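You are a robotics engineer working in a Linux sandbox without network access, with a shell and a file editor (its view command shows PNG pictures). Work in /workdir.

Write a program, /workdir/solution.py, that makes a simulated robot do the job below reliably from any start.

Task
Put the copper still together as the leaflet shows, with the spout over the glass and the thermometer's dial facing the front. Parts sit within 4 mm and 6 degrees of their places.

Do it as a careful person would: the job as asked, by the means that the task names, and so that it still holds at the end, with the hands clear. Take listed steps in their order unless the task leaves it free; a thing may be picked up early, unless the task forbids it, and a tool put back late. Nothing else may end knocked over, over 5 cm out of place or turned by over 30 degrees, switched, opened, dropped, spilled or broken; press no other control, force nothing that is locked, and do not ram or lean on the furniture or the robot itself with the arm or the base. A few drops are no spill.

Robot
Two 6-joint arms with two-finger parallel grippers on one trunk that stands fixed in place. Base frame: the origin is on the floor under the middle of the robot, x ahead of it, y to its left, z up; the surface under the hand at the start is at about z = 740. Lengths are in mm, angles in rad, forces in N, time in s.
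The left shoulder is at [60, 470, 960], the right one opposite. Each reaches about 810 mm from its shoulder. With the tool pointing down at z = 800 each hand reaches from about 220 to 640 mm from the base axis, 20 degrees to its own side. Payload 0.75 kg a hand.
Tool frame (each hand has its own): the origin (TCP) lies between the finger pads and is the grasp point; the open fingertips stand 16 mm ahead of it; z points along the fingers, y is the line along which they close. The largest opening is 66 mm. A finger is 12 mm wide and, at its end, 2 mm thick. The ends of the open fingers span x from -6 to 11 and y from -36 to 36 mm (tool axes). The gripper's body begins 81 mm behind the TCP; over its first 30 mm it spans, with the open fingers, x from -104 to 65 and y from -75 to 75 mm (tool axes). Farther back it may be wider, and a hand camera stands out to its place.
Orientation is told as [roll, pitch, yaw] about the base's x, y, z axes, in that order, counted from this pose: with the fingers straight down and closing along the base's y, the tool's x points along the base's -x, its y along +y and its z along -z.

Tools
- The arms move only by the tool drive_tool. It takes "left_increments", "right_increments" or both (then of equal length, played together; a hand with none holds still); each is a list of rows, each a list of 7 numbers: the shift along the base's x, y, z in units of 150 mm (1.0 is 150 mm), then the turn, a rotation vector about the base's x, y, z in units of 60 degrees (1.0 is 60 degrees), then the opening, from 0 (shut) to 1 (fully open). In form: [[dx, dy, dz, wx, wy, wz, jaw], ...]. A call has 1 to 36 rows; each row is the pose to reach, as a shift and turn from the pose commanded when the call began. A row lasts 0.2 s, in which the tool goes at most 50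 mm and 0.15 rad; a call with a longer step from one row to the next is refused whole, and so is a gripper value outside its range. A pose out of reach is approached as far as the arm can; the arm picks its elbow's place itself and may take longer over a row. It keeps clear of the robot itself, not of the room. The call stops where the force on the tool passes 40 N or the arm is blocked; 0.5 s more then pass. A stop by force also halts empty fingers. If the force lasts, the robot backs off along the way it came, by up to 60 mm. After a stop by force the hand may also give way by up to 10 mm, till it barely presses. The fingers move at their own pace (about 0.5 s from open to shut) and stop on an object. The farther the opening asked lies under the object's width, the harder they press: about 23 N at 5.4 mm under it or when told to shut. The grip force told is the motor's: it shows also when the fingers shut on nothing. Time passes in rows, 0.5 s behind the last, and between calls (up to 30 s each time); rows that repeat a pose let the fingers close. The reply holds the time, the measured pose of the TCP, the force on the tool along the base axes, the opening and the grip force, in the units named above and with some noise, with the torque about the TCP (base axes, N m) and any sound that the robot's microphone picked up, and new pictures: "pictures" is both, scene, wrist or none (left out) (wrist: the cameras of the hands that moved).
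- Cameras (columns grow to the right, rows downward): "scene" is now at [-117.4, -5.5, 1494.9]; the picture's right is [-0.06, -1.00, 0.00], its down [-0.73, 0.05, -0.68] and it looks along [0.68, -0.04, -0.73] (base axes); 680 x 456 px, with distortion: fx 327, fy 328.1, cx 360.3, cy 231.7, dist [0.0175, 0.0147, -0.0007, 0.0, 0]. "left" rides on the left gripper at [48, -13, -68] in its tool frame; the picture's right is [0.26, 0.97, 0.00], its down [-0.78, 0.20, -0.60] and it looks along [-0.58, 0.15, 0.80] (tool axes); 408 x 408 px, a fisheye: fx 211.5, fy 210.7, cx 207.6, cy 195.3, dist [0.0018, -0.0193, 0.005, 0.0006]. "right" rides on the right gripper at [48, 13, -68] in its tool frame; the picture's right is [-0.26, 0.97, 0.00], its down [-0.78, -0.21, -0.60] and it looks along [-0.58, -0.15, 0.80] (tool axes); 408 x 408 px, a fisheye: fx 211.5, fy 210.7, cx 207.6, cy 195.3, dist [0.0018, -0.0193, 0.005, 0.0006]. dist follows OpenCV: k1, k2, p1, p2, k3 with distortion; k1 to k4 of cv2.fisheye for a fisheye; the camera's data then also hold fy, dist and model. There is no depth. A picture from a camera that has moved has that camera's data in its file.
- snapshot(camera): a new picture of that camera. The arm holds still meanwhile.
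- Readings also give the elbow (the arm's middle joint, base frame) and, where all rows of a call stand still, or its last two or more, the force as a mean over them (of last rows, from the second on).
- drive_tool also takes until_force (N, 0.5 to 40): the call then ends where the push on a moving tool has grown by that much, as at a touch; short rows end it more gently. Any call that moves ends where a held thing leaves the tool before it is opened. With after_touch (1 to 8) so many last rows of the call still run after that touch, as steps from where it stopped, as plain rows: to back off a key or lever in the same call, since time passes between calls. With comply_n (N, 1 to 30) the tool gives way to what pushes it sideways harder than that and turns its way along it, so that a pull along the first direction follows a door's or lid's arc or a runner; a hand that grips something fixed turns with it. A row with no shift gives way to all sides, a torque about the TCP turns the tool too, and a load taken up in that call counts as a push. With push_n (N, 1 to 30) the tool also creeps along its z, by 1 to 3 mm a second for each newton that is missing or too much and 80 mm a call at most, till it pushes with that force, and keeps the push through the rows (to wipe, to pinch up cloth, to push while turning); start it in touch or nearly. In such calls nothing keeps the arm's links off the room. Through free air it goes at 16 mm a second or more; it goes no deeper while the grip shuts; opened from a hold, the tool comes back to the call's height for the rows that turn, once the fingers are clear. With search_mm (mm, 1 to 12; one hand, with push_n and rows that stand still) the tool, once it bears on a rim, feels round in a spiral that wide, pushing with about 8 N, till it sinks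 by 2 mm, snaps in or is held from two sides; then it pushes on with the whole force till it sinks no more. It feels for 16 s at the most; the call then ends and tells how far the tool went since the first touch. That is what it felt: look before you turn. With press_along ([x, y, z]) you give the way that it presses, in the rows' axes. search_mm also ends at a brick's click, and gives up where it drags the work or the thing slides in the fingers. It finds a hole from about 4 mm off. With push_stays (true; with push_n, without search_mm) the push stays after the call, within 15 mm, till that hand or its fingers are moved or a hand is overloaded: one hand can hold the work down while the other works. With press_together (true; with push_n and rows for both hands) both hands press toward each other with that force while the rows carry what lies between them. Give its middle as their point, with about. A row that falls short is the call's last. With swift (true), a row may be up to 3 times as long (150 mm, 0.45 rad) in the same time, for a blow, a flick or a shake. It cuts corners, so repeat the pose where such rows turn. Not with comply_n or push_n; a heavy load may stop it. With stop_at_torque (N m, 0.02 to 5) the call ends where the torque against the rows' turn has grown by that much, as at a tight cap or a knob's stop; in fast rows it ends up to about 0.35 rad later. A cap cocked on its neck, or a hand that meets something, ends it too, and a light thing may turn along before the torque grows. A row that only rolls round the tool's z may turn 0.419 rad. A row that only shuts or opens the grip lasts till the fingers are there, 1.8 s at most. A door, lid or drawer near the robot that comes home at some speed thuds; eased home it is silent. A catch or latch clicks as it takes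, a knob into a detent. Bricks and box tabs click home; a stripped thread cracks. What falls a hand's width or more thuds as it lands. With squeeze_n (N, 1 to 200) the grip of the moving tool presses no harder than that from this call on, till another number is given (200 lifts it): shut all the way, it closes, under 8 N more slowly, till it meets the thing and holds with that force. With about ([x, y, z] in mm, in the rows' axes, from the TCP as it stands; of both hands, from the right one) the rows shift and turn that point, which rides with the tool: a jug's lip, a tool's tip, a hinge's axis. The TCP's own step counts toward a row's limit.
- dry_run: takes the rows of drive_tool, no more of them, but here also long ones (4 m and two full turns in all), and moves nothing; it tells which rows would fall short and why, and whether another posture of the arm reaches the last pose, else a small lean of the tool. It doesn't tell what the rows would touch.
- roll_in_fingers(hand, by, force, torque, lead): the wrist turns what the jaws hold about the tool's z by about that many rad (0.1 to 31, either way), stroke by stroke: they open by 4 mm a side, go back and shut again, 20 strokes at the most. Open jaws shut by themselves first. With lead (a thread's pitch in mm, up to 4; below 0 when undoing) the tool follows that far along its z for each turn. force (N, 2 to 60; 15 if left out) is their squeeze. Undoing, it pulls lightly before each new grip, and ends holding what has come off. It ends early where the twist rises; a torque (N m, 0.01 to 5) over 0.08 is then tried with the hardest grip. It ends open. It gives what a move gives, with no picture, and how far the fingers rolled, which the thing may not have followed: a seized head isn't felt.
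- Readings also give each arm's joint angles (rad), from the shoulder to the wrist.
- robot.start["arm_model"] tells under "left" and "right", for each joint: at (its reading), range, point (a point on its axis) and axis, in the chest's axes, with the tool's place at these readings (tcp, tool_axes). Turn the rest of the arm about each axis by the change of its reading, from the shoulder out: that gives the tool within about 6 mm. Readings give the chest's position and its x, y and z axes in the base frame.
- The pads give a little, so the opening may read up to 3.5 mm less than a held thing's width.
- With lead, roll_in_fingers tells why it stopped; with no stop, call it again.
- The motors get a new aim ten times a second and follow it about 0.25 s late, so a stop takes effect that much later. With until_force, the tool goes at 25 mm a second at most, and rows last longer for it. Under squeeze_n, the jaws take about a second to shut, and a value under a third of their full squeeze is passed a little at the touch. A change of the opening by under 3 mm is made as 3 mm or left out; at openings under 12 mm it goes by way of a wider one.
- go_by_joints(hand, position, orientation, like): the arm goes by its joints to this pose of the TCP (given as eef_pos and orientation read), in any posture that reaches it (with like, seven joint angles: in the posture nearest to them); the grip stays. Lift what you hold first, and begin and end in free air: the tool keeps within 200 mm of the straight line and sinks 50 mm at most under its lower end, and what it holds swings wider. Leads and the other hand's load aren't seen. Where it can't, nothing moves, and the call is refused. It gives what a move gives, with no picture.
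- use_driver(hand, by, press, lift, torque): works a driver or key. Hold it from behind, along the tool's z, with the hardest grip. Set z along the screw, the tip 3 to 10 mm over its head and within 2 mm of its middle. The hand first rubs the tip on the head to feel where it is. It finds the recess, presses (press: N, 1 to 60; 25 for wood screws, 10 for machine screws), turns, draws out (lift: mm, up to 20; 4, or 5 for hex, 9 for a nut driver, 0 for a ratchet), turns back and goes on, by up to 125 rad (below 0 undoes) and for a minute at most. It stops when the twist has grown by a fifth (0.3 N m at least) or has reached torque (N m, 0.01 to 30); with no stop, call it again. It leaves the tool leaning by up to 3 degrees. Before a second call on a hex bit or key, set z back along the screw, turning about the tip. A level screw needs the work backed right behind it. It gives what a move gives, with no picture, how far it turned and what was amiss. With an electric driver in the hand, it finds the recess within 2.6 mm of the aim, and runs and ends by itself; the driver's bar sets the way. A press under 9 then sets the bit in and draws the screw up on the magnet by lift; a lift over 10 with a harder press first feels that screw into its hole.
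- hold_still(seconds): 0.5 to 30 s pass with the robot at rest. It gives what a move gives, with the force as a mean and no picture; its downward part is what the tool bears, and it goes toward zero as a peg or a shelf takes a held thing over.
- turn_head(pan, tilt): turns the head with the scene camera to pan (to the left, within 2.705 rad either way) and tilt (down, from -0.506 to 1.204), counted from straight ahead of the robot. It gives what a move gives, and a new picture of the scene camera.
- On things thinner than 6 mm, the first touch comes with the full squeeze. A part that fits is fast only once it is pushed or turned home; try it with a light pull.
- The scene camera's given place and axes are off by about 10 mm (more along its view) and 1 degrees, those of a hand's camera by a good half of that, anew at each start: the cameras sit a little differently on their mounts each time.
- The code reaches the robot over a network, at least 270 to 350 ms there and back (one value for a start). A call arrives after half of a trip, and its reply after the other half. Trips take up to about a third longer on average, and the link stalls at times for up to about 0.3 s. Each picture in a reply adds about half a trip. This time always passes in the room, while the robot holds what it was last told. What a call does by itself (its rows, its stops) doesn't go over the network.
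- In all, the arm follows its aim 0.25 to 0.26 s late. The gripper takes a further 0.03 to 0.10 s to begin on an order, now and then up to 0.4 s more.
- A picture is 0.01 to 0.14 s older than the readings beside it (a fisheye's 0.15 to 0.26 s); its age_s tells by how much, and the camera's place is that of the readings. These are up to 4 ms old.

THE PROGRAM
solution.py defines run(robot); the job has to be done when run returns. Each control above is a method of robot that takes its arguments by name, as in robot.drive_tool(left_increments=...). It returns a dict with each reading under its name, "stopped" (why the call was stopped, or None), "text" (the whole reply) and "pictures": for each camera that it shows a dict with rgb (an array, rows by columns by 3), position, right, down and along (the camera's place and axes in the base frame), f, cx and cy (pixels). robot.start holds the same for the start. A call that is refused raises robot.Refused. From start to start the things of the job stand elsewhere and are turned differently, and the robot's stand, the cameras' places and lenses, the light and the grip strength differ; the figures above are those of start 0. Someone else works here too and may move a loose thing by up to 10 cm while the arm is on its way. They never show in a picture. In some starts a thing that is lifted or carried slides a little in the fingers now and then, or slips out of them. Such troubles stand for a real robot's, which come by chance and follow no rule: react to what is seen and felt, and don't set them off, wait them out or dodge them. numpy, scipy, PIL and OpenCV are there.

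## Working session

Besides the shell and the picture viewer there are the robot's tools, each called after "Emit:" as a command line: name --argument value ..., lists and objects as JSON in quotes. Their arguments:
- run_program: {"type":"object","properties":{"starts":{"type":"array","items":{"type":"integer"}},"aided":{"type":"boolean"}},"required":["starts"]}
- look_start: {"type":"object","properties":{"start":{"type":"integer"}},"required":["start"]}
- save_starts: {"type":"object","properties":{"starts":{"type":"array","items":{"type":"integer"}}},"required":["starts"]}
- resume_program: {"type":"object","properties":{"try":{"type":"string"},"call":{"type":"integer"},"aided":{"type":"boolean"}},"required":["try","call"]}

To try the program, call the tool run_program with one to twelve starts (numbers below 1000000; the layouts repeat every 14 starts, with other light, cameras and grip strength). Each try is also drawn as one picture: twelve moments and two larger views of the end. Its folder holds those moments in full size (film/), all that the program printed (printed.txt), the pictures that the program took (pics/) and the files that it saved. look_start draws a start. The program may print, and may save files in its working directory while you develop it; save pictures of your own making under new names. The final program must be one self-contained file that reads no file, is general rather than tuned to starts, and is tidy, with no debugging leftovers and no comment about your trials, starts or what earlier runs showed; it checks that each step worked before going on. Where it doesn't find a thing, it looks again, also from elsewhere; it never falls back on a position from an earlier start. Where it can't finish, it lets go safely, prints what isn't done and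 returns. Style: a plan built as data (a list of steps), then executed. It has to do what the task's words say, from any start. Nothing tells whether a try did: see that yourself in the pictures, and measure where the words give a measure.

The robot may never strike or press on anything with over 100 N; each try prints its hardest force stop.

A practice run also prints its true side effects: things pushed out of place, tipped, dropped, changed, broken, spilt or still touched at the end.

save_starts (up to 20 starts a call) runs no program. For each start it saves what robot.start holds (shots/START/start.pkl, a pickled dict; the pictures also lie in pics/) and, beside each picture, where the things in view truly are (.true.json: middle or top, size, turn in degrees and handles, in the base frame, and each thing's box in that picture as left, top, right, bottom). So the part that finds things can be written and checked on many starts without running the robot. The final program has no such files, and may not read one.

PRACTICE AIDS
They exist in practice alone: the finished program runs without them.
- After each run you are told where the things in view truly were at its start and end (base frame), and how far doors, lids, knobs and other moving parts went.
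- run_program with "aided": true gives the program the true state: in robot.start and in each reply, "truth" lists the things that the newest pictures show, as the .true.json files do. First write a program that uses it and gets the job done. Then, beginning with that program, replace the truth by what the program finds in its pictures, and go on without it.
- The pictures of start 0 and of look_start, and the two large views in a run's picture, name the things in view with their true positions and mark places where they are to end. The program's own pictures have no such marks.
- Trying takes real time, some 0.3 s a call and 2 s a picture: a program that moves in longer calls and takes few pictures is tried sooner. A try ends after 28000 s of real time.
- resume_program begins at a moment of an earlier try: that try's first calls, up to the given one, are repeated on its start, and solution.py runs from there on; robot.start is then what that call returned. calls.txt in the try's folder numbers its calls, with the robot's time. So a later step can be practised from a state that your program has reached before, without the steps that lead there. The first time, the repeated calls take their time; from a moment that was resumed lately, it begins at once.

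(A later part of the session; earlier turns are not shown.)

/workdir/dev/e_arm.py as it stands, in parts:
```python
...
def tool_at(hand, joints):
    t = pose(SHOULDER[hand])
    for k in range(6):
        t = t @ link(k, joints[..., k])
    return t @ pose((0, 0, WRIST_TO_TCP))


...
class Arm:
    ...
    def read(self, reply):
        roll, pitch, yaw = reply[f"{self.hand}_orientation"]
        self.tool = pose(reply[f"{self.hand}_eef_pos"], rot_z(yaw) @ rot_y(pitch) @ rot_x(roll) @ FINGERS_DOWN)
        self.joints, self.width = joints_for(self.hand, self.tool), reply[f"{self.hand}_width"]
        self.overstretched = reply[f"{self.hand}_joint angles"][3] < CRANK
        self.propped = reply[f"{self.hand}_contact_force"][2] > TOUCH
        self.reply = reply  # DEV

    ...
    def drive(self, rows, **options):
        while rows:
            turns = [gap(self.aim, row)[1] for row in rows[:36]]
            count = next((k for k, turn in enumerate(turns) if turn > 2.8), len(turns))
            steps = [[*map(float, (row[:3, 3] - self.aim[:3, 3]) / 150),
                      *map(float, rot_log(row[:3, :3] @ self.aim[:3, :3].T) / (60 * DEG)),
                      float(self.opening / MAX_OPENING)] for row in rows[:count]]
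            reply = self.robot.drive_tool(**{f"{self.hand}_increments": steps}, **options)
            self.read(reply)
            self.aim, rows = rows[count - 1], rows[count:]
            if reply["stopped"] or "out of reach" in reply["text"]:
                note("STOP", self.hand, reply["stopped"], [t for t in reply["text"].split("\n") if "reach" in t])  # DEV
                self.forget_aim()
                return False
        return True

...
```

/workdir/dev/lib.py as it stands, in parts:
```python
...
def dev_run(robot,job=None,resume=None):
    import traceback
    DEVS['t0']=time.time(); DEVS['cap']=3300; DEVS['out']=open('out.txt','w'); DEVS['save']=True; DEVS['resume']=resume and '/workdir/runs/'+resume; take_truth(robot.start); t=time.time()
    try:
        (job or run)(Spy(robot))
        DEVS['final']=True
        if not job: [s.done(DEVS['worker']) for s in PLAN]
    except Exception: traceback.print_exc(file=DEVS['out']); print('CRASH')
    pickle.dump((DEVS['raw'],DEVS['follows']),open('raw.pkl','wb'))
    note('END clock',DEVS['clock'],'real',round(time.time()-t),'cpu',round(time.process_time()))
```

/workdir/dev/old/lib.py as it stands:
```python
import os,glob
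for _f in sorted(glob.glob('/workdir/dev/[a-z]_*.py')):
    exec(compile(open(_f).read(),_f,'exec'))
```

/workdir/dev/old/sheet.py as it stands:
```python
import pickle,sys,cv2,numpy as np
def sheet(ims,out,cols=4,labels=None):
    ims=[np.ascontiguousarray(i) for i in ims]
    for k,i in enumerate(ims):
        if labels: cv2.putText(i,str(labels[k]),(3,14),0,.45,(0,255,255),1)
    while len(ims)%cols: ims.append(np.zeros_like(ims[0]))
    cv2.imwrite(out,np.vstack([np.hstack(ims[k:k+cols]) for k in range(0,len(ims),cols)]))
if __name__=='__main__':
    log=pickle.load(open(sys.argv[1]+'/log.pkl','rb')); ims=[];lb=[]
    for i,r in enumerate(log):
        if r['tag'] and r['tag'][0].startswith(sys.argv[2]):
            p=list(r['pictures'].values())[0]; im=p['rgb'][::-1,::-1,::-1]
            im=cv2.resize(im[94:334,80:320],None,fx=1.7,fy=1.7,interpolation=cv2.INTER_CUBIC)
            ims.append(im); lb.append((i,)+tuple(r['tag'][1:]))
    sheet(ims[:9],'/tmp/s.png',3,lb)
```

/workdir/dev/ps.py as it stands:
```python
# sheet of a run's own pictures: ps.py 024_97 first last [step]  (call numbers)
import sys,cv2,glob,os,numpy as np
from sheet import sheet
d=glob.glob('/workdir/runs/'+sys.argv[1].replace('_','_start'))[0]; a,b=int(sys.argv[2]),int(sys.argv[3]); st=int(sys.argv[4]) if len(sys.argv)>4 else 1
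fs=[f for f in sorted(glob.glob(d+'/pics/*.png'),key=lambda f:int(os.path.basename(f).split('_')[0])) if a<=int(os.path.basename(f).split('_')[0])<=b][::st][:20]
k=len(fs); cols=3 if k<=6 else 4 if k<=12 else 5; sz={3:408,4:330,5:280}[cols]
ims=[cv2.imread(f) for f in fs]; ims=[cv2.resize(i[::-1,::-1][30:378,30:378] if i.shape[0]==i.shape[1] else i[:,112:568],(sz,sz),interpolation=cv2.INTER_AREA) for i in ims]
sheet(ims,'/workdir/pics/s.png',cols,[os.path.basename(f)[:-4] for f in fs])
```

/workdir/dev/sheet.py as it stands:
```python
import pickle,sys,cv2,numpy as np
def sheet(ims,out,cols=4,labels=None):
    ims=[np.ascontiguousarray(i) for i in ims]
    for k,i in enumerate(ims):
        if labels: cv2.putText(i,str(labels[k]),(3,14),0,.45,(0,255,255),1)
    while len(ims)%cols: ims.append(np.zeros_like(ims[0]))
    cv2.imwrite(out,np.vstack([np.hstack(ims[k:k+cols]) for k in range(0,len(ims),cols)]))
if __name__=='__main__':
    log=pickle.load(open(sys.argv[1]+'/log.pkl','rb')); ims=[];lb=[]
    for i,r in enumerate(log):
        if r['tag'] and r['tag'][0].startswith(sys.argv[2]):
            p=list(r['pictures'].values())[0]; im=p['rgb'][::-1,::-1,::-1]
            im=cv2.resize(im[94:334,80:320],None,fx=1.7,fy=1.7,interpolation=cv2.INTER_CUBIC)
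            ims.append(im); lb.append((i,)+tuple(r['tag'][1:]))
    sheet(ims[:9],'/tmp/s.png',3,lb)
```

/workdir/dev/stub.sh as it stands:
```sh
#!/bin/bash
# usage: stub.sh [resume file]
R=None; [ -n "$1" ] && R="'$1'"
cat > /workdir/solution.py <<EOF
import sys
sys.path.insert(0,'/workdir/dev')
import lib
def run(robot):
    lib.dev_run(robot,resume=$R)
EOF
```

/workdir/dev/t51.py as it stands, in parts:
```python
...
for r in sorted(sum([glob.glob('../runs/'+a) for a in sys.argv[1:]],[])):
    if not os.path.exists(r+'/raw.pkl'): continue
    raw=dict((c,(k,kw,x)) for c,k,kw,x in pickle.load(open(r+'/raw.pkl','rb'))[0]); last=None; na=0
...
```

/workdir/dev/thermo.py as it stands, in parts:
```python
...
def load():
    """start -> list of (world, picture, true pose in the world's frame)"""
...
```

View /workdir/pics/s.png

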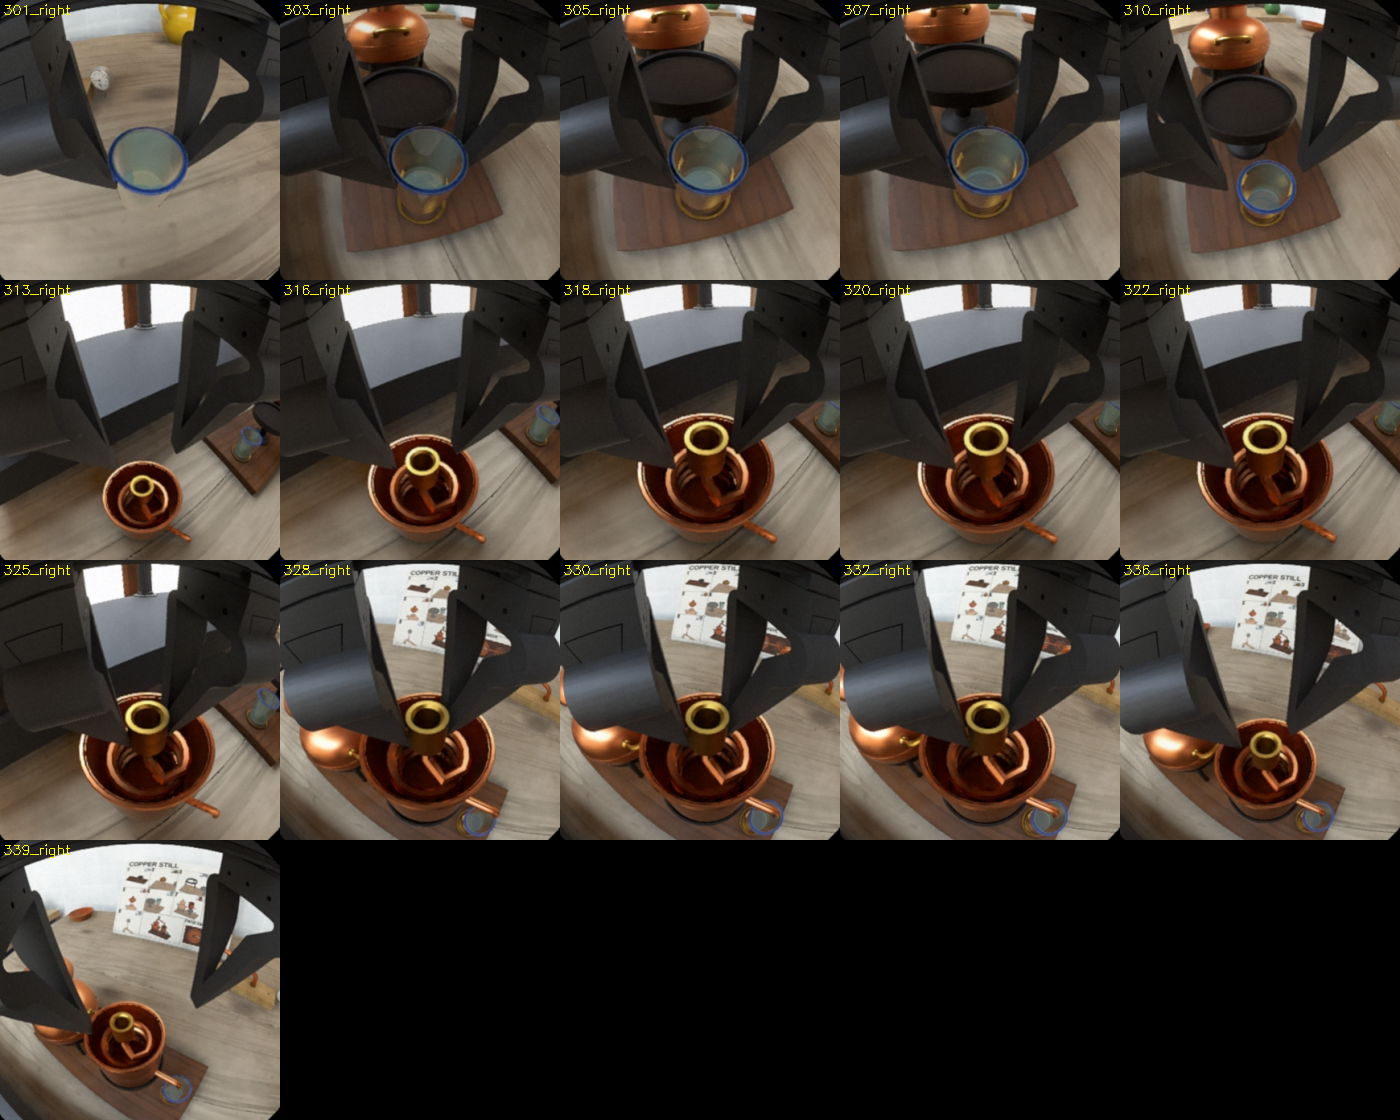

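```bash
cd /workdir/dev; python ps.py 024_97 341 378
```

```text
(no output)
```

View /workdir/pics/s.png

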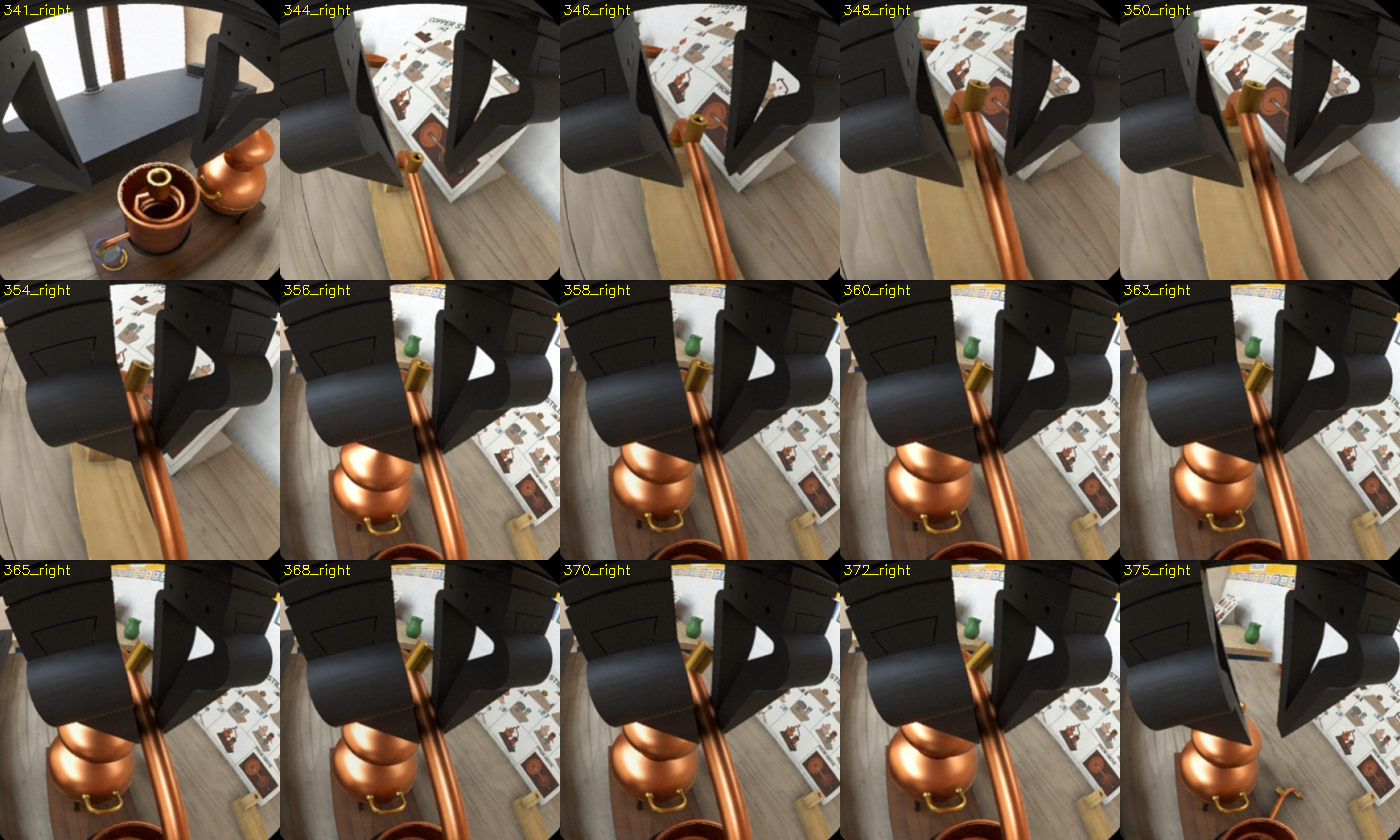

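```bash
cd /workdir/dev; sed -i "s/DEVS\['cap'\]=3300/DEVS['cap']=2200/" lib.py; ./stub.sh; cat ../solution.py; cat g_find.py
```

```text
import sys
sys.path.insert(0,'/workdir/dev')
import lib
def run(robot):
    lib.dev_run(robot,resume=None)


# ---------------------------------------------------------------- searching the table

TABLE_DEPTH, TABLE_WIDTH = (235.0, 900.0), 1360
GRID_STEPS = np.stack(np.mgrid[-4:5, -4:5], -1).reshape(-1, 2)
POLL_SHIFTS = np.stack(np.mgrid[-13.5:14:1.5, -13.5:14:1.5, 0:1], -1).reshape(-1, 3)


def likelihood(tones, material):
    distance = np.sum(((tones - TONES[material]) / TONE_SPREADS[material]) ** 2, -1)
    return (1 + distance / 8) ** -5.5 / np.prod(TONE_SPREADS[material])


def table_tone(picture, camera, bodies):
    """The most common tone where the table should show bare."""
    x, y = np.mgrid[250:760:17, -560:561:20].reshape(2, -1)
    points = np.c_[x, y, np.full(len(x), TABLE_Z)]
    pixels = picture.project(carry(inverse(camera), points))
    bare = picture.inside(pixels, 8) & np.isinf(cast_all(bodies, camera[:3, 3], unit(points - camera[:3, 3]))[0])
    tones = tone(picture.sample(pixels[bare]) if bare.sum() > 20 else picture.rgb[::12, ::12].reshape(-1, 3))
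    tones = tones[tones[:, 0] > np.percentile(tones[:, 0], 90) - 1.5]
    return np.median(tones, 0)


def table_corners(picture, camera):
    """The low and the high corner of the table's top."""
    strip = np.array([[350.0, -1000.0], [600.0, 1000.0]])
    bare = (Chart(picture, camera, [], strip, strip, TABLE_Z, 5).bare > 0.05).mean(0)
    low = strip[0, 1] + 5 * np.argmax(np.convolve(bare, np.ones(TABLE_WIDTH // 5), "valid"))
    return np.c_[TABLE_DEPTH, (low + 20, low + TABLE_WIDTH - 20)]


class Chart:
    """A picture laid flat on a level plane, with the odds for each material against what is known to be there."""

    def __init__(self, picture, camera, bodies, table, area, height, cell):
        self.eye, self.corner, self.height, self.cell = camera[:3, 3], area[0], height, cell
        x, y = np.meshgrid(*(np.arange(low, high, cell) for low, high in area.T), indexing="ij")
        self.pixels = picture.project(carry(inverse(camera), np.stack([x, y, np.full(x.shape, height)], -1)))
        self.tones = tone(picture.sample(self.pixels, cv2.GaussianBlur(picture.rgb, (0, 0), 0.6)))
        self.tones -= table_tone(picture, camera, bodies)
        self.bare = 0.85 * likelihood(self.tones, MATERIAL["table"]) + 0.15 * likelihood(self.tones, MATERIAL["shadow"])
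        self.covered = np.zeros(x.shape, bool)
        for shape, place in bodies:
            mask = self.mask(carry(place, shape.faces))
            materials = range(len(LOOKS)) if MATERIAL["paper"] in shape.paint else np.unique(shape.paint)
            self.bare[mask] += 2 * sum(likelihood(self.tones[mask], material) for material in materials)
            self.covered |= mask
        (x0, y0), (x1, y1) = table
        top = np.array([[(x0, y0, TABLE_Z), (x1, y0, TABLE_Z), (x1, y1, TABLE_Z), (x0, y1, TABLE_Z)]])
        self.open = picture.inside(self.pixels) & self.mask(top)

    def cells(self, points):
        scale = (self.eye[2] - self.height) / np.maximum(self.eye[2] - points[..., 2:], 5)
        flat = self.eye[:2] + (points[..., :2] - self.eye[:2]) * scale
        return np.round((flat - self.corner) / self.cell).astype(int)

    def mask(self, faces):
        image = np.zeros(self.bare.shape, np.uint8)
        for face in self.cells(faces[np.any(faces[..., 2] < self.eye[2] - 5, 1)]):
            cv2.fillConvexPoly(image, face[:, ::-1].astype(np.int32), 1)
        return cv2.dilate(image, np.ones((3, 3))) > 0

    def odds(self, material):
        odds = np.log((likelihood(self.tones, material) + 0.012) / (self.bare + 0.012))
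        return np.clip(odds, np.where(self.covered, -0.3, -1), 3) * self.open

    def stamp(self, part, place):
        """The cells that a part covers and the material that shows in each."""
        points = carry(place, part.cloud)
        order = np.argsort(-points[:, 2])
        cells = self.cells(points[order])
        first = np.unique(cells @ [1 << 16, 1], return_index=True)[1]
        return cells[first], part.paint[order[first]]

    def blurred(self, image, radius):
        return cv2.GaussianBlur(image, (0, 0), radius / self.cell)

    def roundness(self, picture):
        """How much edges of all directions gather round each cell."""
        free = self.open & ~self.covered
        layers = [picture.sample(self.pixels, cv2.GaussianBlur(layer.astype(np.float32), (0, 0), 1))[..., 0] for layer in picture.ridges]
        return np.min([self.blurred((layer - np.sum(layer * free) / (free.sum() + 1)) * free, 10) for layer in layers], 0)

    def spots(self, heat, radius, count, refuted):
        """The hottest places, about that far apart, but for those that are known to be wrong."""
        found = []
        for i, j in self.cells(np.reshape(refuted, (-1, 3))):
            cv2.circle(heat, (int(j), int(i)), int(radius / self.cell), 0, -1)
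        while len(found) < count and heat.max() > 0:
            i, j = np.unravel_index(np.argmax(heat), heat.shape)
            found.append(self.corner + self.cell * np.array([i, j]))
            cv2.circle(heat, (int(j), int(i)), int(1.2 * radius / self.cell), 0, -1)
        return found


class Search:
    """Scores poses of a part on the table by how well its colours fit a picture."""

    def __init__(self, picture, camera, bodies, table, part, area, height):
        self.part, self.radius = part, part.shape.radius
        self.chart = Chart(picture, camera, bodies, table, area + [[-self.radius], [self.radius]],
                           height, np.clip(self.radius / 25, 1.5, 5.0))
        self.odds = np.zeros((len(LOOKS), *self.chart.open.shape), np.float32)
        for material in np.unique(part.paint):
            self.odds[material] = self.chart.odds(material)

    def slide(self, place, reach):
        """The best score and pose within about `reach` mm of a pose."""
        cells, paint = self.chart.stamp(self.part, place)
        steps = GRID_STEPS * round(reach / self.chart.cell / 4 + 0.49)
        some = slice(None, None, len(cells) // 400 + 1 if reach else 1)
        at = np.clip(cells[some] + steps[:None if reach else 1, None], 0, np.array(self.chart.open.shape) - 1)
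        scores = self.odds[paint[some], at[..., 0], at[..., 1]].mean(1) * len(cells) * self.chart.cell ** 2
        return scores.max(), shifted(place, (*steps[np.argmax(scores)] * self.chart.cell, 0))

    def candidates(self, rests, count, refuted):
        """Scores and poses, the best first, from the likeliest few spots."""
        odds, found = np.clip(self.odds[np.unique(self.part.paint)].max(0), -0.1, 3), []
        heat = self.chart.blurred(odds, 0.45 * self.radius) - 0.8 * self.chart.blurred(odds, 1.2 * self.radius)
        for spot, rest in itertools.product(self.chart.spots(heat, self.radius, count, refuted), rests):
            places = [swivelled(rest, turn) for turn in self.part.turns(rest, 12)]
            places = [shifted(place, (*(spot - carry(place, self.part.shape.centre)[:2]), 0)) for place in places]
            found += peaks([self.slide(self.slide(place, self.radius / 2)[1], self.chart.cell) for place in places])
        return sorted(found, key=lambda trial: -trial[0])

    def spins(self, place):
        """The best scores and poses when the part is turned on its spot."""
        return peaks([self.slide(swivelled(place, turn), 0) for turn in self.part.turns(place, 12)])


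def peaks(trials):
    scores = np.array([score for score, _ in trials])
    tops = np.flatnonzero((scores >= np.roll(scores, 1)) & (scores >= np.roll(scores, -1)))
    return [trials[k] for k in tops[np.argsort(-scores[tops])[:2]]]


def votes(picture, shape, place):
    """How well the edges in a picture bear out a shape at each of the POLL_SHIFTS from a pose."""
    edges = Edges(picture, picture.camera, shape, place, [*picture.others, (shape, place)], 400)
    middles = picture.project(carry(inverse(picture.camera), place[:3, 3] + np.r_[POLL_SHIFTS, [(0, 0, 0)]]))
    return np.sum(picture.ridge(edges.pixels + (middles[:-1] - middles[-1])[:, None], edges.normal) - 0.33, 1)


def poll(pictures, part, starts, obstacles):
    """The free pose near one of the starts, turned any way, that several pictures bear out best;
    its votes, and those of its best rival."""
    core = 0.7 * part.coarse[part.coarse[:, 2] > -17]

    def tally(places):
        counts = np.array([sum(votes(picture, part.shape, place) for picture in pictures)
                           - 1000 * (room_at(carry(place, core) + POLL_SHIFTS[:, None], 0, obstacles) < 1.5) for place in places])
        return counts.max(1), np.array([shifted(place, POLL_SHIFTS[k]) for place, k in zip(places, counts.argmax(1))])

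    counts, places = tally([swivelled(place, turn) for place in starts for turn in part.turns(place, 24)])
    finer = tally([swivelled(place, turn * DEG) for place in places[np.argsort(-counts)[:8]] for turn in (-8, 8)])
    counts, places = np.r_[counts, finer[0]], np.r_[places, finer[1]]
    best = places[np.argmax(counts)]
    far, turn = np.array([gap(best, part.likest(place, best)) for place in places]).T
    return best, counts.max(), np.max(counts[(far > 8) | (turn > 45 * DEG)], initial=0)
```

Emit:
run_program --starts '[97,98,100,101,102,103,104,105]' --aided true

```text
start 97: the program ran to its end; ended at 651 s after 272 calls; force stops 0; side effects: none; picture: runs/025_start97/film.png
truly, at the start (base frame, mm): still base middle [346.0, -73.0, 779.0], turned -98.0 degrees; spirit burner middle [652.0, -91.0, 758.0], turned 1.0 degrees; iron trivet middle [618.0, 169.0, 769.0], turned -124.0 degrees; copper pot middle [329.0, 238.0, 784.0], turned -24.0 degrees; onion head middle [513.0, 339.0, 779.0], turned 95.0 degrees; tasting glass middle [457.0, -424.0, 764.0], turned -114.0 degrees; cooling bucket middle [311.0, -387.0, 792.0], turned 17.0 degrees; swan neck pipe middle [654.0, -253.0, 799.0], turned -104.0 degrees; dial thermometer middle [626.0, -415.0, 766.0], turned -131.0 degrees
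truly, at the end (base frame, mm): still base middle [346.0, -73.0, 779.0], turned -98.0 degrees; iron trivet middle [361.0, 11.0, 777.0], turned -98.0 degrees; copper pot middle [358.0, 12.0, 842.0], turned 82.0 degrees; onion head middle [357.0, 11.0, 913.0], turned -11.0 degrees; tasting glass middle [328.0, -203.0, 780.0], turned 110.0 degrees; cooling bucket middle [335.0, -148.0, 864.0], turned -98.0 degrees; swan neck pipe middle [347.0, -59.0, 951.0], turned -98.0 degrees; dial thermometer middle [352.0, -19.0, 1011.0], turned -97.0 degrees

start 98: the program ran to its end; ended at 914 s after 366 calls; force stops 0; side effects: none; picture: runs/025_start98/film.png
truly, at the start (base frame, mm): still base middle [359.0, -82.0, 779.0], turned 87.0 degrees; spirit burner middle [326.0, 295.0, 758.0], turned 93.0 degrees; iron trivet middle [711.0, 192.0, 769.0], turned -51.0 degrees; copper pot middle [454.0, 178.0, 784.0], turned 4.0 degrees; onion head middle [617.0, 353.0, 779.0], turned -132.0 degrees; tasting glass middle [383.0, -504.0, 764.0], turned 141.0 degrees; cooling bucket middle [442.0, -356.0, 792.0], turned -63.0 degrees; swan neck pipe middle [643.0, -277.0, 799.0], turned -85.0 degrees; dial thermometer middle [799.0, -394.0, 753.0], turned 160.0 degrees; pipe holder middle [645.0, -305.0, 770.0], turned -85.0 degrees
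truly, at the end (base frame, mm): still base middle [359.0, -73.0, 779.0], turned 87.0 degrees; spirit burner middle [355.0, -159.0, 774.0], turned -141.0 degrees; iron trivet middle [352.0, -157.0, 777.0], turned 87.0 degrees; copper pot middle [356.0, -158.0, 842.0], turned 87.0 degrees; onion head middle [357.0, -158.0, 913.0], turned 85.0 degrees; tasting glass middle [366.0, 59.0, 780.0], turned 38.0 degrees; cooling bucket middle [364.0, 4.0, 864.0], turned 87.0 degrees; swan neck pipe middle [360.0, -87.0, 951.0], turned 87.0 degrees; dial thermometer middle [357.0, -126.0, 1011.0], turned 86.0 degrees
While trying to put the pot in its place: the pot doesn't go into its place
While trying to put the burner in its place: the left arm was stopped

start 100: the program ran to its end; ended at 1024 s after 412 calls; force stops 0; side effects: none; picture: runs/025_start100/film.png
truly, at the start (base frame, mm): still base middle [452.0, -56.0, 779.0], turned 0.0 degrees; spirit burner middle [623.0, 147.0, 758.0], turned 140.0 degrees; iron trivet middle [526.0, 309.0, 769.0], turned 143.0 degrees; copper pot middle [322.0, 326.0, 784.0], turned -116.0 degrees; onion head middle [725.0, 322.0, 779.0], turned -59.0 degrees; tasting glass middle [404.0, -383.0, 764.0], turned -124.0 degrees; cooling bucket middle [445.0, -262.0, 792.0], turned 70.0 degrees; swan neck pipe middle [636.0, -257.0, 799.0], turned -80.0 degrees; dial thermometer middle [706.0, -367.0, 766.0], turned -138.0 degrees; pipe holder middle [640.0, -284.0, 770.0], turned -80.0 degrees
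truly, at the end (base frame, mm): still base middle [453.0, -55.0, 779.0], turned 1.0 degrees; iron trivet middle [367.0, -58.0, 777.0], turned 121.0 degrees; copper pot middle [371.0, -55.0, 842.0], turned 1.0 degrees; onion head middle [370.0, -55.0, 913.0], turned -145.0 degrees; tasting glass middle [586.0, -53.0, 780.0], turned -166.0 degrees; cooling bucket middle [530.0, -54.0, 864.0], turned 0.0 degrees; swan neck pipe middle [440.0, -55.0, 951.0], turned 1.0 degrees; dial thermometer middle [400.0, -56.0, 1011.0], turned -1.0 degrees
While trying to put the glass in its place: the glass doesn't go into its place

start 101: the program ran to its end; ended at 875 s after 347 calls; force stops 0; side effects: none; picture: runs/025_start101/film.png
truly, at the start (base frame, mm): still base middle [481.0, 89.0, 779.0], turned 161.0 degrees; spirit burner middle [552.0, 271.0, 758.0], turned -162.0 degrees; iron trivet middle [581.0, 391.0, 769.0], turned 95.0 degrees; copper pot middle [315.0, 359.0, 784.0], turned -61.0 degrees; onion head middle [756.0, 501.0, 779.0], turned 84.0 degrees; tasting glass middle [500.0, -302.0, 764.0], turned -58.0 degrees; cooling bucket middle [457.0, -133.0, 792.0], turned 96.0 degrees; swan neck pipe middle [613.0, -203.0, 799.0], turned -93.0 degrees; dial thermometer middle [597.0, -479.0, 753.0], turned 87.0 degrees; pipe holder middle [612.0, -230.0, 770.0], turned -93.0 degrees
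truly, at the end (base frame, mm): still base middle [481.0, 89.0, 779.0], turned 161.0 degrees; spirit burner middle [561.0, 61.0, 774.0], turned 40.0 degrees; iron trivet middle [560.0, 58.0, 777.0], turned 161.0 degrees; copper pot middle [560.0, 61.0, 842.0], turned 160.0 degrees; onion head middle [560.0, 61.0, 913.0], turned 39.0 degrees; tasting glass middle [357.0, 133.0, 780.0], turned -178.0 degrees; cooling bucket middle [409.0, 114.0, 864.0], turned 161.0 degrees; swan neck pipe middle [494.0, 84.0, 951.0], turned 161.0 degrees; dial thermometer middle [531.0, 70.0, 1011.0], turned 160.0 degrees

start 102: the program ran to its end; ended at 882 s after 352 calls; force stops 0; side effects: none; picture: runs/025_start102/film.png
truly, at the start (base frame, mm): still base middle [446.0, -23.0, 779.0], turned 174.0 degrees; spirit burner middle [780.0, 299.0, 758.0], turned -91.0 degrees; iron trivet middle [656.0, 232.0, 769.0], turned -97.0 degrees; copper pot middle [482.0, 225.0, 784.0], turned -13.0 degrees; onion head middle [517.0, 395.0, 779.0], turned -128.0 degrees; tasting glass middle [539.0, -379.0, 764.0], turned -66.0 degrees; cooling bucket middle [516.0, -263.0, 792.0], turned 109.0 degrees; swan neck pipe middle [657.0, -292.0, 799.0], turned -92.0 degrees; dial thermometer middle [610.0, -480.0, 746.0], turned -95.0 degrees
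truly, at the end (base frame, mm): still base middle [446.0, -23.0, 779.0], turned 174.0 degrees; spirit burner middle [532.0, -32.0, 774.0], turned -166.0 degrees; iron trivet middle [533.0, -30.0, 777.0], turned -66.0 degrees; copper pot middle [531.0, -33.0, 842.0], turned -5.0 degrees; onion head middle [530.0, -33.0, 913.0], turned -59.0 degrees; tasting glass middle [315.0, -9.0, 780.0], turned 147.0 degrees; cooling bucket middle [370.0, -14.0, 864.0], turned 174.0 degrees; swan neck pipe middle [461.0, -25.0, 951.0], turned 174.0 degrees; dial thermometer middle [500.0, -30.0, 1011.0], turned 176.0 degrees

start 103: the program ran to its end; ended at 964 s after 456 calls; force stops 0; side effects: none; picture: runs/025_start103/film.png
truly, at the start (base frame, mm): still base middle [338.0, 20.0, 779.0], turned 90.0 degrees; spirit burner middle [432.0, 481.0, 758.0], turned -16.0 degrees; iron trivet middle [646.0, 229.0, 769.0], turned -7.0 degrees; copper pot middle [457.0, 272.0, 784.0], turned -2.0 degrees; onion head middle [630.0, 454.0, 779.0], turned 133.0 degrees; tasting glass middle [457.0, -381.0, 764.0], turned 151.0 degrees; cooling bucket middle [348.0, -241.0, 792.0], turned 67.0 degrees; swan neck pipe middle [629.0, -219.0, 799.0], turned -72.0 degrees; dial thermometer middle [667.0, -335.0, 778.0], turned -72.0 degrees
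truly, at the end (base frame, mm): still base middle [338.0, 20.0, 779.0], turned 90.0 degrees; iron trivet middle [339.0, -61.0, 777.0], turned -30.0 degrees; copper pot middle [338.0, -64.0, 842.0], turned -91.0 degrees; onion head middle [337.0, -63.0, 913.0], turned 43.0 degrees; tasting glass middle [340.0, 151.0, 780.0], turned 63.0 degrees; cooling bucket middle [339.0, 97.0, 864.0], turned 88.0 degrees; swan neck pipe middle [337.0, 7.0, 951.0], turned 89.0 degrees; dial thermometer middle [337.0, -35.0, 1011.0], turned 90.0 degrees
While trying to put the pot in its place: the pot doesn't go into its place

start 104: the program ran to its end; ended at 979 s after 409 calls; force stops 0; side effects: none; picture: runs/025_start104/film.png
truly, at the start (base frame, mm): still base middle [436.0, 13.0, 779.0], turned 10.0 degrees; spirit burner middle [558.0, 316.0, 758.0], turned 149.0 degrees; iron trivet middle [679.0, 275.0, 769.0], turned 157.0 degrees; copper pot middle [414.0, 222.0, 784.0], turned 88.0 degrees; onion head middle [626.0, 456.0, 779.0], turned 145.0 degrees; tasting glass middle [416.0, -419.0, 764.0], turned -170.0 degrees; cooling bucket middle [408.0, -232.0, 792.0], turned 101.0 degrees; swan neck pipe middle [622.0, -255.0, 799.0], turned -86.0 degrees; dial thermometer middle [792.0, -389.0, 753.0], turned 178.0 degrees; pipe holder middle [624.0, -283.0, 770.0], turned -86.0 degrees
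truly, at the end (base frame, mm): still base middle [436.0, 13.0, 779.0], turned 10.0 degrees; iron trivet middle [350.0, -3.0, 777.0], turned 130.0 degrees; copper pot middle [350.0, -1.0, 842.0], turned -171.0 degrees; onion head middle [351.0, -1.0, 913.0], turned 166.0 degrees; tasting glass middle [566.0, 35.0, 780.0], turned 93.0 degrees; cooling bucket middle [510.0, 25.0, 864.0], turned 10.0 degrees; swan neck pipe middle [421.0, 9.0, 951.0], turned 9.0 degrees; dial thermometer middle [382.0, 2.0, 1011.0], turned 10.0 degrees

start 105: the program ran to its end; ended at 993 s after 441 calls; force stops 0; side effects: none; picture: runs/025_start105/film.png
truly, at the start (base frame, mm): still base middle [423.0, -60.0, 779.0], turned -160.0 degrees; spirit burner middle [532.0, 132.0, 758.0], turned 132.0 degrees; iron trivet middle [651.0, 236.0, 769.0], turned -66.0 degrees; copper pot middle [407.0, 306.0, 784.0], turned 17.0 degrees; onion head middle [737.0, 382.0, 779.0], turned -173.0 degrees; tasting glass middle [471.0, -509.0, 764.0], turned -43.0 degrees; cooling bucket middle [493.0, -321.0, 792.0], turned 8.0 degrees; swan neck pipe middle [670.0, -310.0, 799.0], turned -108.0 degrees; dial thermometer middle [633.0, -477.0, 746.0], turned -32.0 degrees; pipe holder middle [662.0, -336.0, 770.0], turned -108.0 degrees
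truly, at the end (base frame, mm): still base middle [423.0, -60.0, 779.0], turned -160.0 degrees; spirit burner middle [504.0, -31.0, 774.0], turned 42.0 degrees; iron trivet middle [503.0, -28.0, 777.0], turned -40.0 degrees; copper pot middle [501.0, -32.0, 842.0], turned -160.0 degrees; onion head middle [501.0, -32.0, 913.0], turned 142.0 degrees; tasting glass middle [301.0, -105.0, 780.0], turned -53.0 degrees; cooling bucket middle [351.0, -86.0, 864.0], turned -161.0 degrees; swan neck pipe middle [436.0, -57.0, 951.0], turned -160.0 degrees; dial thermometer middle [474.0, -42.0, 1011.0], turned -160.0 degrees
While trying to put the trivet in its place: the trivet isn't where it was
While trying to put the pipe in its place: the pipe has slid in the fingers
```

```bash
cd /workdir; cd runs; awk '/^STEP c1[0-9][0-9] .*pot/{f=1} f' 025_start98/out.txt | grep -v "dial marks\|approach\|check" | head -95 | cut -c1-200
```

```text
STEP c154 t428 put the pot in its place unsure: []
  plan pot: left cost 1.3 of 1.3 (direct 1.3) width 52.6 swivel 0 tilt 40
   #59 c158 l left 0.89/0.4 pot 0.84/0.8v37 head 0.78/0.7 pot [ 1.3 -3.2  0.2] yaw -0.3 tilt 0.1/0
   #60 c160 l left 0.90/0.4 pot 0.79/1.0v32 head 0.72/0.3 pot [ 1.3 -3.2  0.2] yaw -0.3 tilt 0.1/0
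   #61 c162 l left 0.86/0.4 pot 0.70/0.9v9 head 0.84/0.2 pot [ 1.3 -3.2  0.2] yaw -0.2 tilt 0.1/0
    closed: width 52.0 of 52.6, grip off [-0.9  0.   1.1 -0.2 -0.3 -0.1]
   #62 c165 l pot 0.69/0.6v11 head 0.41/0.3 pot [ 0.4 -3.8 -0.6] yaw -0.7 tilt 0.9/1
  to base [-85.   0.  58.] 180
   #63 c167 l pot 0.63/1.5v13 hold 0.71/0.5 pipe 0.67/0.3 pot [-3.3 -3.4  1. ] yaw 0.2 tilt 0.8/0
   #64 c169 l pot 0.63/0.7v13 hold 0.70/0.3 pipe 0.71/0.3 pot [-3.1 -2.4  0.6] yaw 0.0 tilt 0.8/0
    to 14 [0. 0. 0.] off [-1.3  2.1  8.7] [1.1, -2.4, 0.9] true [-86.1   0.5  66.5] yaw 179 tilt 0
HITCH the pot doesn't go into its place
STEP c169 t463 put the burner in its place unsure: ['base']
   #65 c170 l pot 0.64/0.3v12 hold 0.69/0.1 pipe 0.64/0.2 pot [-3.3 -3.4  1.2] yaw -0.0 tilt 0.8/0
  to None [340. 300. 740.] 30
STOP left stopped in row 7 (left hand): the arm was blocked; the commanded pose is now the measured one []
HITCH the left arm was stopped
STEP c171 t467 put the burner in its place unsure: ['base', 'burner', 'trivet']
      jump pot 0.56 2.9 -> 0.65 [ 4.4  2.9  0.1  2.  -3.1 -0. ]
   #66 c172 l pot 0.65/1.4v8 base 0.71/2.1 hold 0.60/0.5 buck 0.64/0.6~v0 pipe 0.75/0.5 pot [-1.5 -3.9  1.4] yaw -0.3 tilt 1.1/2
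  to None [340. 300. 740.] 30
   #67 c174 l pot 0.59/1.2v4 head 0.74/0.5 pot [ 1.8 -1.7  1.1] yaw -0.4 tilt 1.5/2
   #68 c176 l pot 0.66/0.9v8 head 0.82/0.4 pot [ 1.3 -2.2  0.4] yaw 0.0 tilt 0.2/1
    to 6.0 [0. 0. 0.] off [ 1.4 -0.   5.4] [1.1, -1.4, -0.6] true [373.5  38.6   5.5] yaw -57 tilt 1
   #69 c178 l pot 0.64/0.7v8 head 0.84/0.3 pot [ 1.4 -1.9  0.5] yaw -0.1 tilt 0.2/0
    to -3.0 [0. 0. 0.] off [ 0.3 -1.   0.5] [-1.5, -0.4, 9.5] true [372.4  39.5   0.5] yaw -57 tilt 0
    opened true [372.4  39.5   0.5] yaw -57 tilt 0
   #70 c181 l left 0.86/0.3 pot 0.72/0.5v29 head 0.86/0.1 pot [ 1.5 -2.1  0. ] yaw -0.6 tilt 0.1/0
    released true [372.4  39.5   0.5] yaw -57 tilt 0
   #71 c185 r righ 0.92/0.4 base 0.74/3.8 TRIV! 0.77/5.1 pot 0.59/3.5~v-5 hold 0.77/1.5 BURN! 0.26/1.4 base [-2.  -8.2  0.5] yaw -0.8 tilt 0.2/0
    confirm base: seen True moved 1.1 0.1 settled True [-2.  -8.2  0.5] yaw -0.8 tilt 0.2/0
   #72 c189 l left 0.88/0.5 base 0.82/4.4 hold 0.69/1.6 triv 0.77/2.1 pipe 0.86/1.1 buck 0.66/2.6~v0 burn 0.63/0.1 base [-1.9 -7.3  0.1] yaw -0.7 tilt 0.2/0
    confirm base: seen True moved 0.9 0.1 settled True [-1.9 -7.3  0.1] yaw -0.7 tilt 0.2/0
   #73 c192 r righ 0.91/0.4 base 0.83/3.8 triv 0.76/4.2 hold 0.81/2.8 pot 0.56/1.9~v-1 burn 0.61/0.7 burner [-3.5 -6.2  0.8] yaw 0.0 tilt 0.4/0
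    confirm burner: seen True moved 1.5 0.5 settled False [-3.5 -6.2  0.8] yaw 0.0 tilt 0.4/0
   #74 c194 r righ 0.81/0.5 base 0.44/3.1~ triv 0.36/2.6~ burn 0.58/1.1 buck 0.80/3.0~v0 burner [-3.4 -5.7  0.3] yaw 0.0 tilt 1.0/0
    confirm burner: seen True moved 0.8 1.3 settled True [-3.4 -5.7  0.3] yaw 0.0 tilt 1.0/0
   #75 c196 r righ 0.83/0.5 base 0.49/1.4 triv 0.39/1.0 burn 0.64/0.4 buck 0.80/1.8~v0 trivet [-2.9 -5.5 -0.9] yaw -1.1 tilt 1.3/0
    confirm trivet: seen True moved 1.5 0.9 settled True [-2.9 -5.5 -0.9] yaw -1.1 tilt 1.3/0
   #76 c198 r righ 0.87/0.4 base 0.85/2.6 triv 0.81/0.9 hold 0.87/0.3 pipe 0.90/1.3 buck 0.83/2.0~v0 burn 0.68/0.7 trivet [-2.8 -4.9 -0.9] yaw -1.0 tilt 0.9/0
    confirm trivet: seen True moved 0.7 0.4 settled True [-2.8 -4.9 -0.9] yaw -1.0 tilt 0.9/0
STEP c198 t544 put the pot in its place unsure: []
  plan pot: left cost 1.3 of 1.3 (direct 1.3) width 52.6 swivel 0 tilt 40
   #77 c202 l left 0.79/0.3 pot 0.73/1.3v28 base 0.72/1.8 pot [ 1.5 -2.6  0. ] yaw -0.3 tilt 0.1/0
   #78 c204 l left 0.80/0.3 pot 0.69/0.9v31 pot [ 1.5 -2.6  0. ] yaw -0.3 tilt 0.3/0
   #79 c206 l left 0.72/0.4 pot 0.68/0.7v29 pot [ 1.5 -2.5  0.1] yaw -0.3 tilt 0.3/0
   #80 c208 l left 0.72/0.4 pot 0.71/0.9v32 pot [ 1.5 -2.5  0.1] yaw -0.3 tilt 0.3/0
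    closed: width 53.6 of 52.6, grip off [-0.1  0.  -0.   0.   0.2  0. ]
   #81 c211 l pot 0.69/0.7v29 base 0.87/1.1 pot [ 1.3 -3.1  0.3] yaw -0.3 tilt 0.2/1
  to base [-85.   0.  58.] 0
   #82 c213 l pot 0.70/0.5v25 base 0.78/1.4 buck 0.86/1.4~v0 hold 0.94/0.6 pot [-2.9 -3.8  0.1] yaw -0.9 tilt 0.5/1
   #83 c215 l pot 0.70/0.4v25 base 0.80/1.3 buck 0.90/0.7~v0 pot [-3.1 -3.3 -0. ] yaw -0.2 tilt 0.4/1
    to 14 [0. 0. 0.] off [-0.6 -0.5  8.8] [1.0, -1.3, -0.4] true [-86.1  -0.5  66.5] yaw -1 tilt 1
   #84 c217 l pot 0.72/0.1v28 base 0.84/0.5 buck 0.90/0.7~v0 pot [-2.3 -4.1 -0.3] yaw -1.1 tilt 0.7/1
    to 14 [0. 0. 0.] off [-0.9  0.9  7.6] [8.5, -15.0, -4.6] true [-84.1   0.6  65.5] yaw -0 tilt 1
   #85 c219 l pot 0.71/0.1v26 base 0.85/0.6 buck 0.90/0.6~v0 pot [-2.7 -4.  -0.4] yaw -0.8 tilt 0.4/1
    to 14 [0. 0. 0.] off [-0.1  1.9  9.4] [7.7, -14.7, -3.9] true [-83.1  -0.3  67.5] yaw -0 tilt 1
   #86 c221 l pot 0.72/0.0v27 base 0.86/0.5 buck 0.90/0.7~v0 pot [-2.  -3.9  0.1] yaw -0.8 tilt 0.6/1
    to 14 [0. 0. 0.] off [-1.8  2.   9.8] [5.9, -9.3, -4.1] true [-83.2   1.6  67.5] yaw -0 tilt 1
   #87 c223 l pot 0.73/0.1v30 base 0.85/0.5 buck 0.90/0.7~v0 pot [-2.7 -3.7 -0.4] yaw -0.6 tilt 0.1/0
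    to 14 [0. 0. 0.] off [-0.3  0.8 11.4] [7.0, -13.9, -5.1] true [-84.1  -0.4  69.5] yaw -0 tilt 0
   #88 c225 l pot 0.70/0.7v21 base 0.85/0.8 buck 0.91/0.6~v0 pot [-1.9 -3.9  0. ] yaw -0.6 tilt 0.3/0
    to -3.0 [0. 0. 0.] off [ 0.7 -1.8  0.7] [1.5, -1.8, 4.6] true [-86.1  -0.5  58.5] yaw -0 tilt 0
    opened true [-85.   -1.5  58.5] yaw -0 tilt 0
   #89 c228 l left 0.70/0.2 base 0.86/0.7 pot 0.76/0.9v24 buck 0.90/0.6~v0 hold 0.95/0.4 pot [-2.8 -4.3 -0.4] yaw -0.5 tilt 0.3/0
    released true [-85.   -1.5  58.5] yaw -0 tilt 0
STEP c228 t596 put the head in its place unsure: []
  plan head: left cost 4.1 of 4.1 (direct 4.1) width 21 swivel 0 tilt 48
   #90 c232 l left 0.85/0.9 head 0.81/1.2 head [ 3.5 -3.9 -0.2] yaw -0.0 tilt 0.0/0
   #91 c234 l left 0.82/0.9 head 0.73/0.7 head [ 3.4 -3.9 -0.2] yaw -0.0 tilt 0.0/0
   #92 c236 l left 0.84/0.8 head 0.65/0.6 head [ 3.3 -4.  -0.1] yaw -0.0 tilt 0.0/0
   #93 c238 l left 0.83/0.8 head 0.66/0.3 head [ 3.3 -4.  -0.1] yaw -0.0 tilt 0.0/0
    closed: width 21.6 of 21, grip off [ 0.6  0.   0.6 -0.1  0.2  0.1]
   #94 c241 l head 0.62/0.7 head [ 3.2 -3.7  0.4] yaw 0.0 tilt 0.2/0
  to base [-85.   0. 134.] 130
   #95 c244 l head 0.51/0.5 base 0.97/0.4 pot 0.53/0.2v3 hold 0.87/0.3 buck 0.80/0.6~v0 pipe 0.80/0.6 head [-3.1 -3.4  0.9] yaw -0.0 tilt 0.6/0
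   #96 c246 l head 0.52/0.3 base 0.95/0.6 pot 0.45/0.3v3 hold 0.89/0.5 buck 0.85/0.5~v0 pipe 0.95/0.5 head [-3.4 -3.6  1.6] yaw 0.0 tilt 0.1/0
    to 18 [0. 0. 0.] off [-0.8 -0.8 16. ] [1.0, -0.9, 2.2] true [-86.   -1.5 148.5] yaw -3 tilt 0
   #97 c248 l head 0.50/0.2 base 0.96/0.4 pot 0.68/0.6v7 hold 0.89/0.2 buck 0.81/0.3~v0 pipe 0.93/0.4 head [-2.9 -2.8  1.1] yaw -0.0 tilt 0.2/0
    to 6 [0. 0. 0.] off [-0.4  0.   5.4] [1.2, -1.4, 1.9] true [-86.   -1.5 138.5] yaw -2 tilt 0
   #98 c250 l head 0.46/0.8 base 0.95/0.5 pot 0.70/0.4v10 hold 0.90/0.3 buck 0.84/0.3~v0 pipe 0.95/0.3 head [-2.8 -3.2  1.4] yaw -0.0 tilt 0.6/0
    to -3.0 [0. 0. 0.] off [ 0.5 -1.7  1.6] [0.1, -0.1, 5.1] true [-87.   -2.6 134.5] yaw -2 tilt 0
    opened true [-86.   -1.5 134.5] yaw -2 tilt 0
   #99 c253 l left 0.77/0.6 base 0.90/0.6 pot 0.73/0.3v24 head 0.49/0.7 hold 0.88/0.5 buck 0.83/0.4~v0 pipe 0.84/0.4 head [-2.8 -3.6  0.1] yaw -0.0 tilt 0.5/0
    released true [-86.   -1.5 134.5] yaw -2 tilt 0
STEP c253 t653 put the glass in its place unsure: []
  plan glass: right cost 0.1 of 0.1 (direct 0.1) width 39.0 swivel 0 tilt 8
   #100 c257 r righ 0.95/0.1 hold 0.78/0.6 buck 0.85/0.9~v0 glas 0.93/0.4 glass [-5.5 -5.2  0.1] yaw -0.0 tilt 0.0/0
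   #101 c259 r righ 0.96/0.1 hold 0.91/0.2 buck 0.95/0.8~v0 glas 0.82/0.8 glass [-5.5 -5.2  0.1] yaw -0.0 tilt 0.0/0
   #102 c261 r righ 0.96/0.2 glas 0.74/0.8 hold 0.90/0.3 buck 0.98/0.4~v0 glass [-5.5 -5.2  0.2] yaw -0.0 tilt 0.0/0
    closed: width 37.6 of 39.0, grip off [ 0.3  0.   0.9 -0.2  0.2 -0. ]
   #103 c264 r glas 0.75/0.4 hold 0.84/0.2 buck 0.97/0.8~v0 glass [-5.5 -5.1  1.7] yaw -0.0 tilt 0.2/0
  to base [131.3   0.   16.3] 170
   #104 c267 r glas 0.72/1.0 base 0.86/1.3 pot 0.44/1.1~v-1 triv 0.53/0.5 glass [-0.5 -3.   2.5] yaw -0.0 tilt 0.7/1
   #105 c269 r glas 0.72/1.0 base 0.83/0.5 pot 0.50/1.0~v-0 triv 0.34/0.1 glass [ 0.4 -3.1  2.2] yaw 0.0 tilt 0.7/0
```

```bash
cd /workdir/dev; cat > t53.py <<'EOF'
# show a follow: t53.py 025_98 171
from lib import *
import sys
d=glob.glob('/workdir/runs/'+sys.argv[1].replace('_','_start'))[0]
raw,fol=pickle.load(open(d+'/raw.pkl','rb')); R={c:(kw,x) for c,k,kw,x in raw}
for c in map(int,sys.argv[2:]):
  for f in fol:
    if f['call']==c:
        h=f['hand']; print(c,h,'done',f['done'],'start',tool_at(h,f['start'])[:3,3],(f['start']*100).round())
        for j in f['path']: print('   ',tool_at(h,j)[:3,3],(j*100).round())
        print('  end',tool_at(h,f['end'])[:3,3],(f['end']*100).round(),R[c][1][h+'_contact_force'],R[c][1][h+'_joint angles'])
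        print(np.array(R[c][0][h+'_increments'])[:9,:6]*[150,150,150,60,60,60])
EOF
python t53.py 025_98 168 171
```

```text
168 left done True start [ 350.9 -164.   907.8] [-116.   92.   75.   12.   80.   -5.]
    [ 350.9 -164.5  894.7] [-117.   92.   80.   13.   74.   -5.]
  end [ 350.3 -164.1  890.4] [-116.   93.   79.   12.   75.   -5.] [1.1, -2.4, 0.9] [1.166, 0.935, 0.0, 0.784, -0.12, 0.756, 0.047]
[[ -0.4   1.4  -6.6   0.5   0.4   0.2]
 [ -0.4   0.9 -13.2   0.3   0.   -0. ]
 [ -0.5   0.7 -19.7   0.1  -0.3  -0.2]
 [ -0.5   0.7 -19.7   0.1  -0.3  -0.2]]
171 left done False start [ 350.5 -163.1  889. ] [-116.   93.   79.   12.   75.   -5.]
    [ 351.2 -163.   918.2] [-116.   91.   73.   12.   83.   -4.]
    [ 359.2 -132.5  940.1] [-117.   78.   92.   28.   80.  -29.]
    [365.8 -99.6 942.3] [-117.   68.  110.   45.   77.  -57.]
    [371.  -64.7 944.5] [-118.   60.  123.   61.   80.  -85.]
    [374.7 -28.1 946.6] [-118.   54.  134.   73.   86. -110.]
    [376.7  10.1 948.5] [-118.   49.  143.   81.   95. -131.]
    [377.1  49.6 949.9] [-117.   44.  151.   84.  105. -150.]
    [375.9  90.  951. ] [-116.   40.  158.   85.  115. -166.]
    [373.2 130.6 931.6] [-113.   39.  168.   86.  120. -184.]
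    [369.2 171.2 891.7] [-110.   41.  179.   86.  119. -204.]
    [363.6 212.3 871.6] [-106.   41.  188.   83.  120. -219.]
    [356.4 253.4 871.6] [-101.   37.  196.   79.  123. -228.]
    [347.8 293.8 871.5] [ -95.   32.  204.   76.  124. -236.]
    [347.9 293.7 861.4] [ -95.   34.  204.   77.  122. -238.]
  end [ 356.4 -126.3  896.1] [-117.   82.   96.   30.   78.  -33.] [-4.6, 10.2, -3.4] [1.173, 0.826, 0.0, 0.955, -0.302, 0.785, 0.328]
[[ 0.4 -1.6 35.9 -2.3 -0.8 -0.1]
 [ 0.2  0.3 65.1 -2.3 -0.8  0.2]
 [ 0.7  1.1 60.3 -2.1 -0.8  0.4]
 [ 4.9 16.4 69.8 -2.3 -0.8  5.2]
 [ 8.3 32.7 79.5 -2.8 -1.   9.8]
 [10.8 43.5 79.  -2.9 -1.  13.1]
 [13.  54.4 78.8 -3.2 -1.1 16.4]
 [14.8 65.5 78.8 -3.6 -1.2 19.6]
 [14.7 67.4 77.6 -3.  -1.1 19.8]]
```

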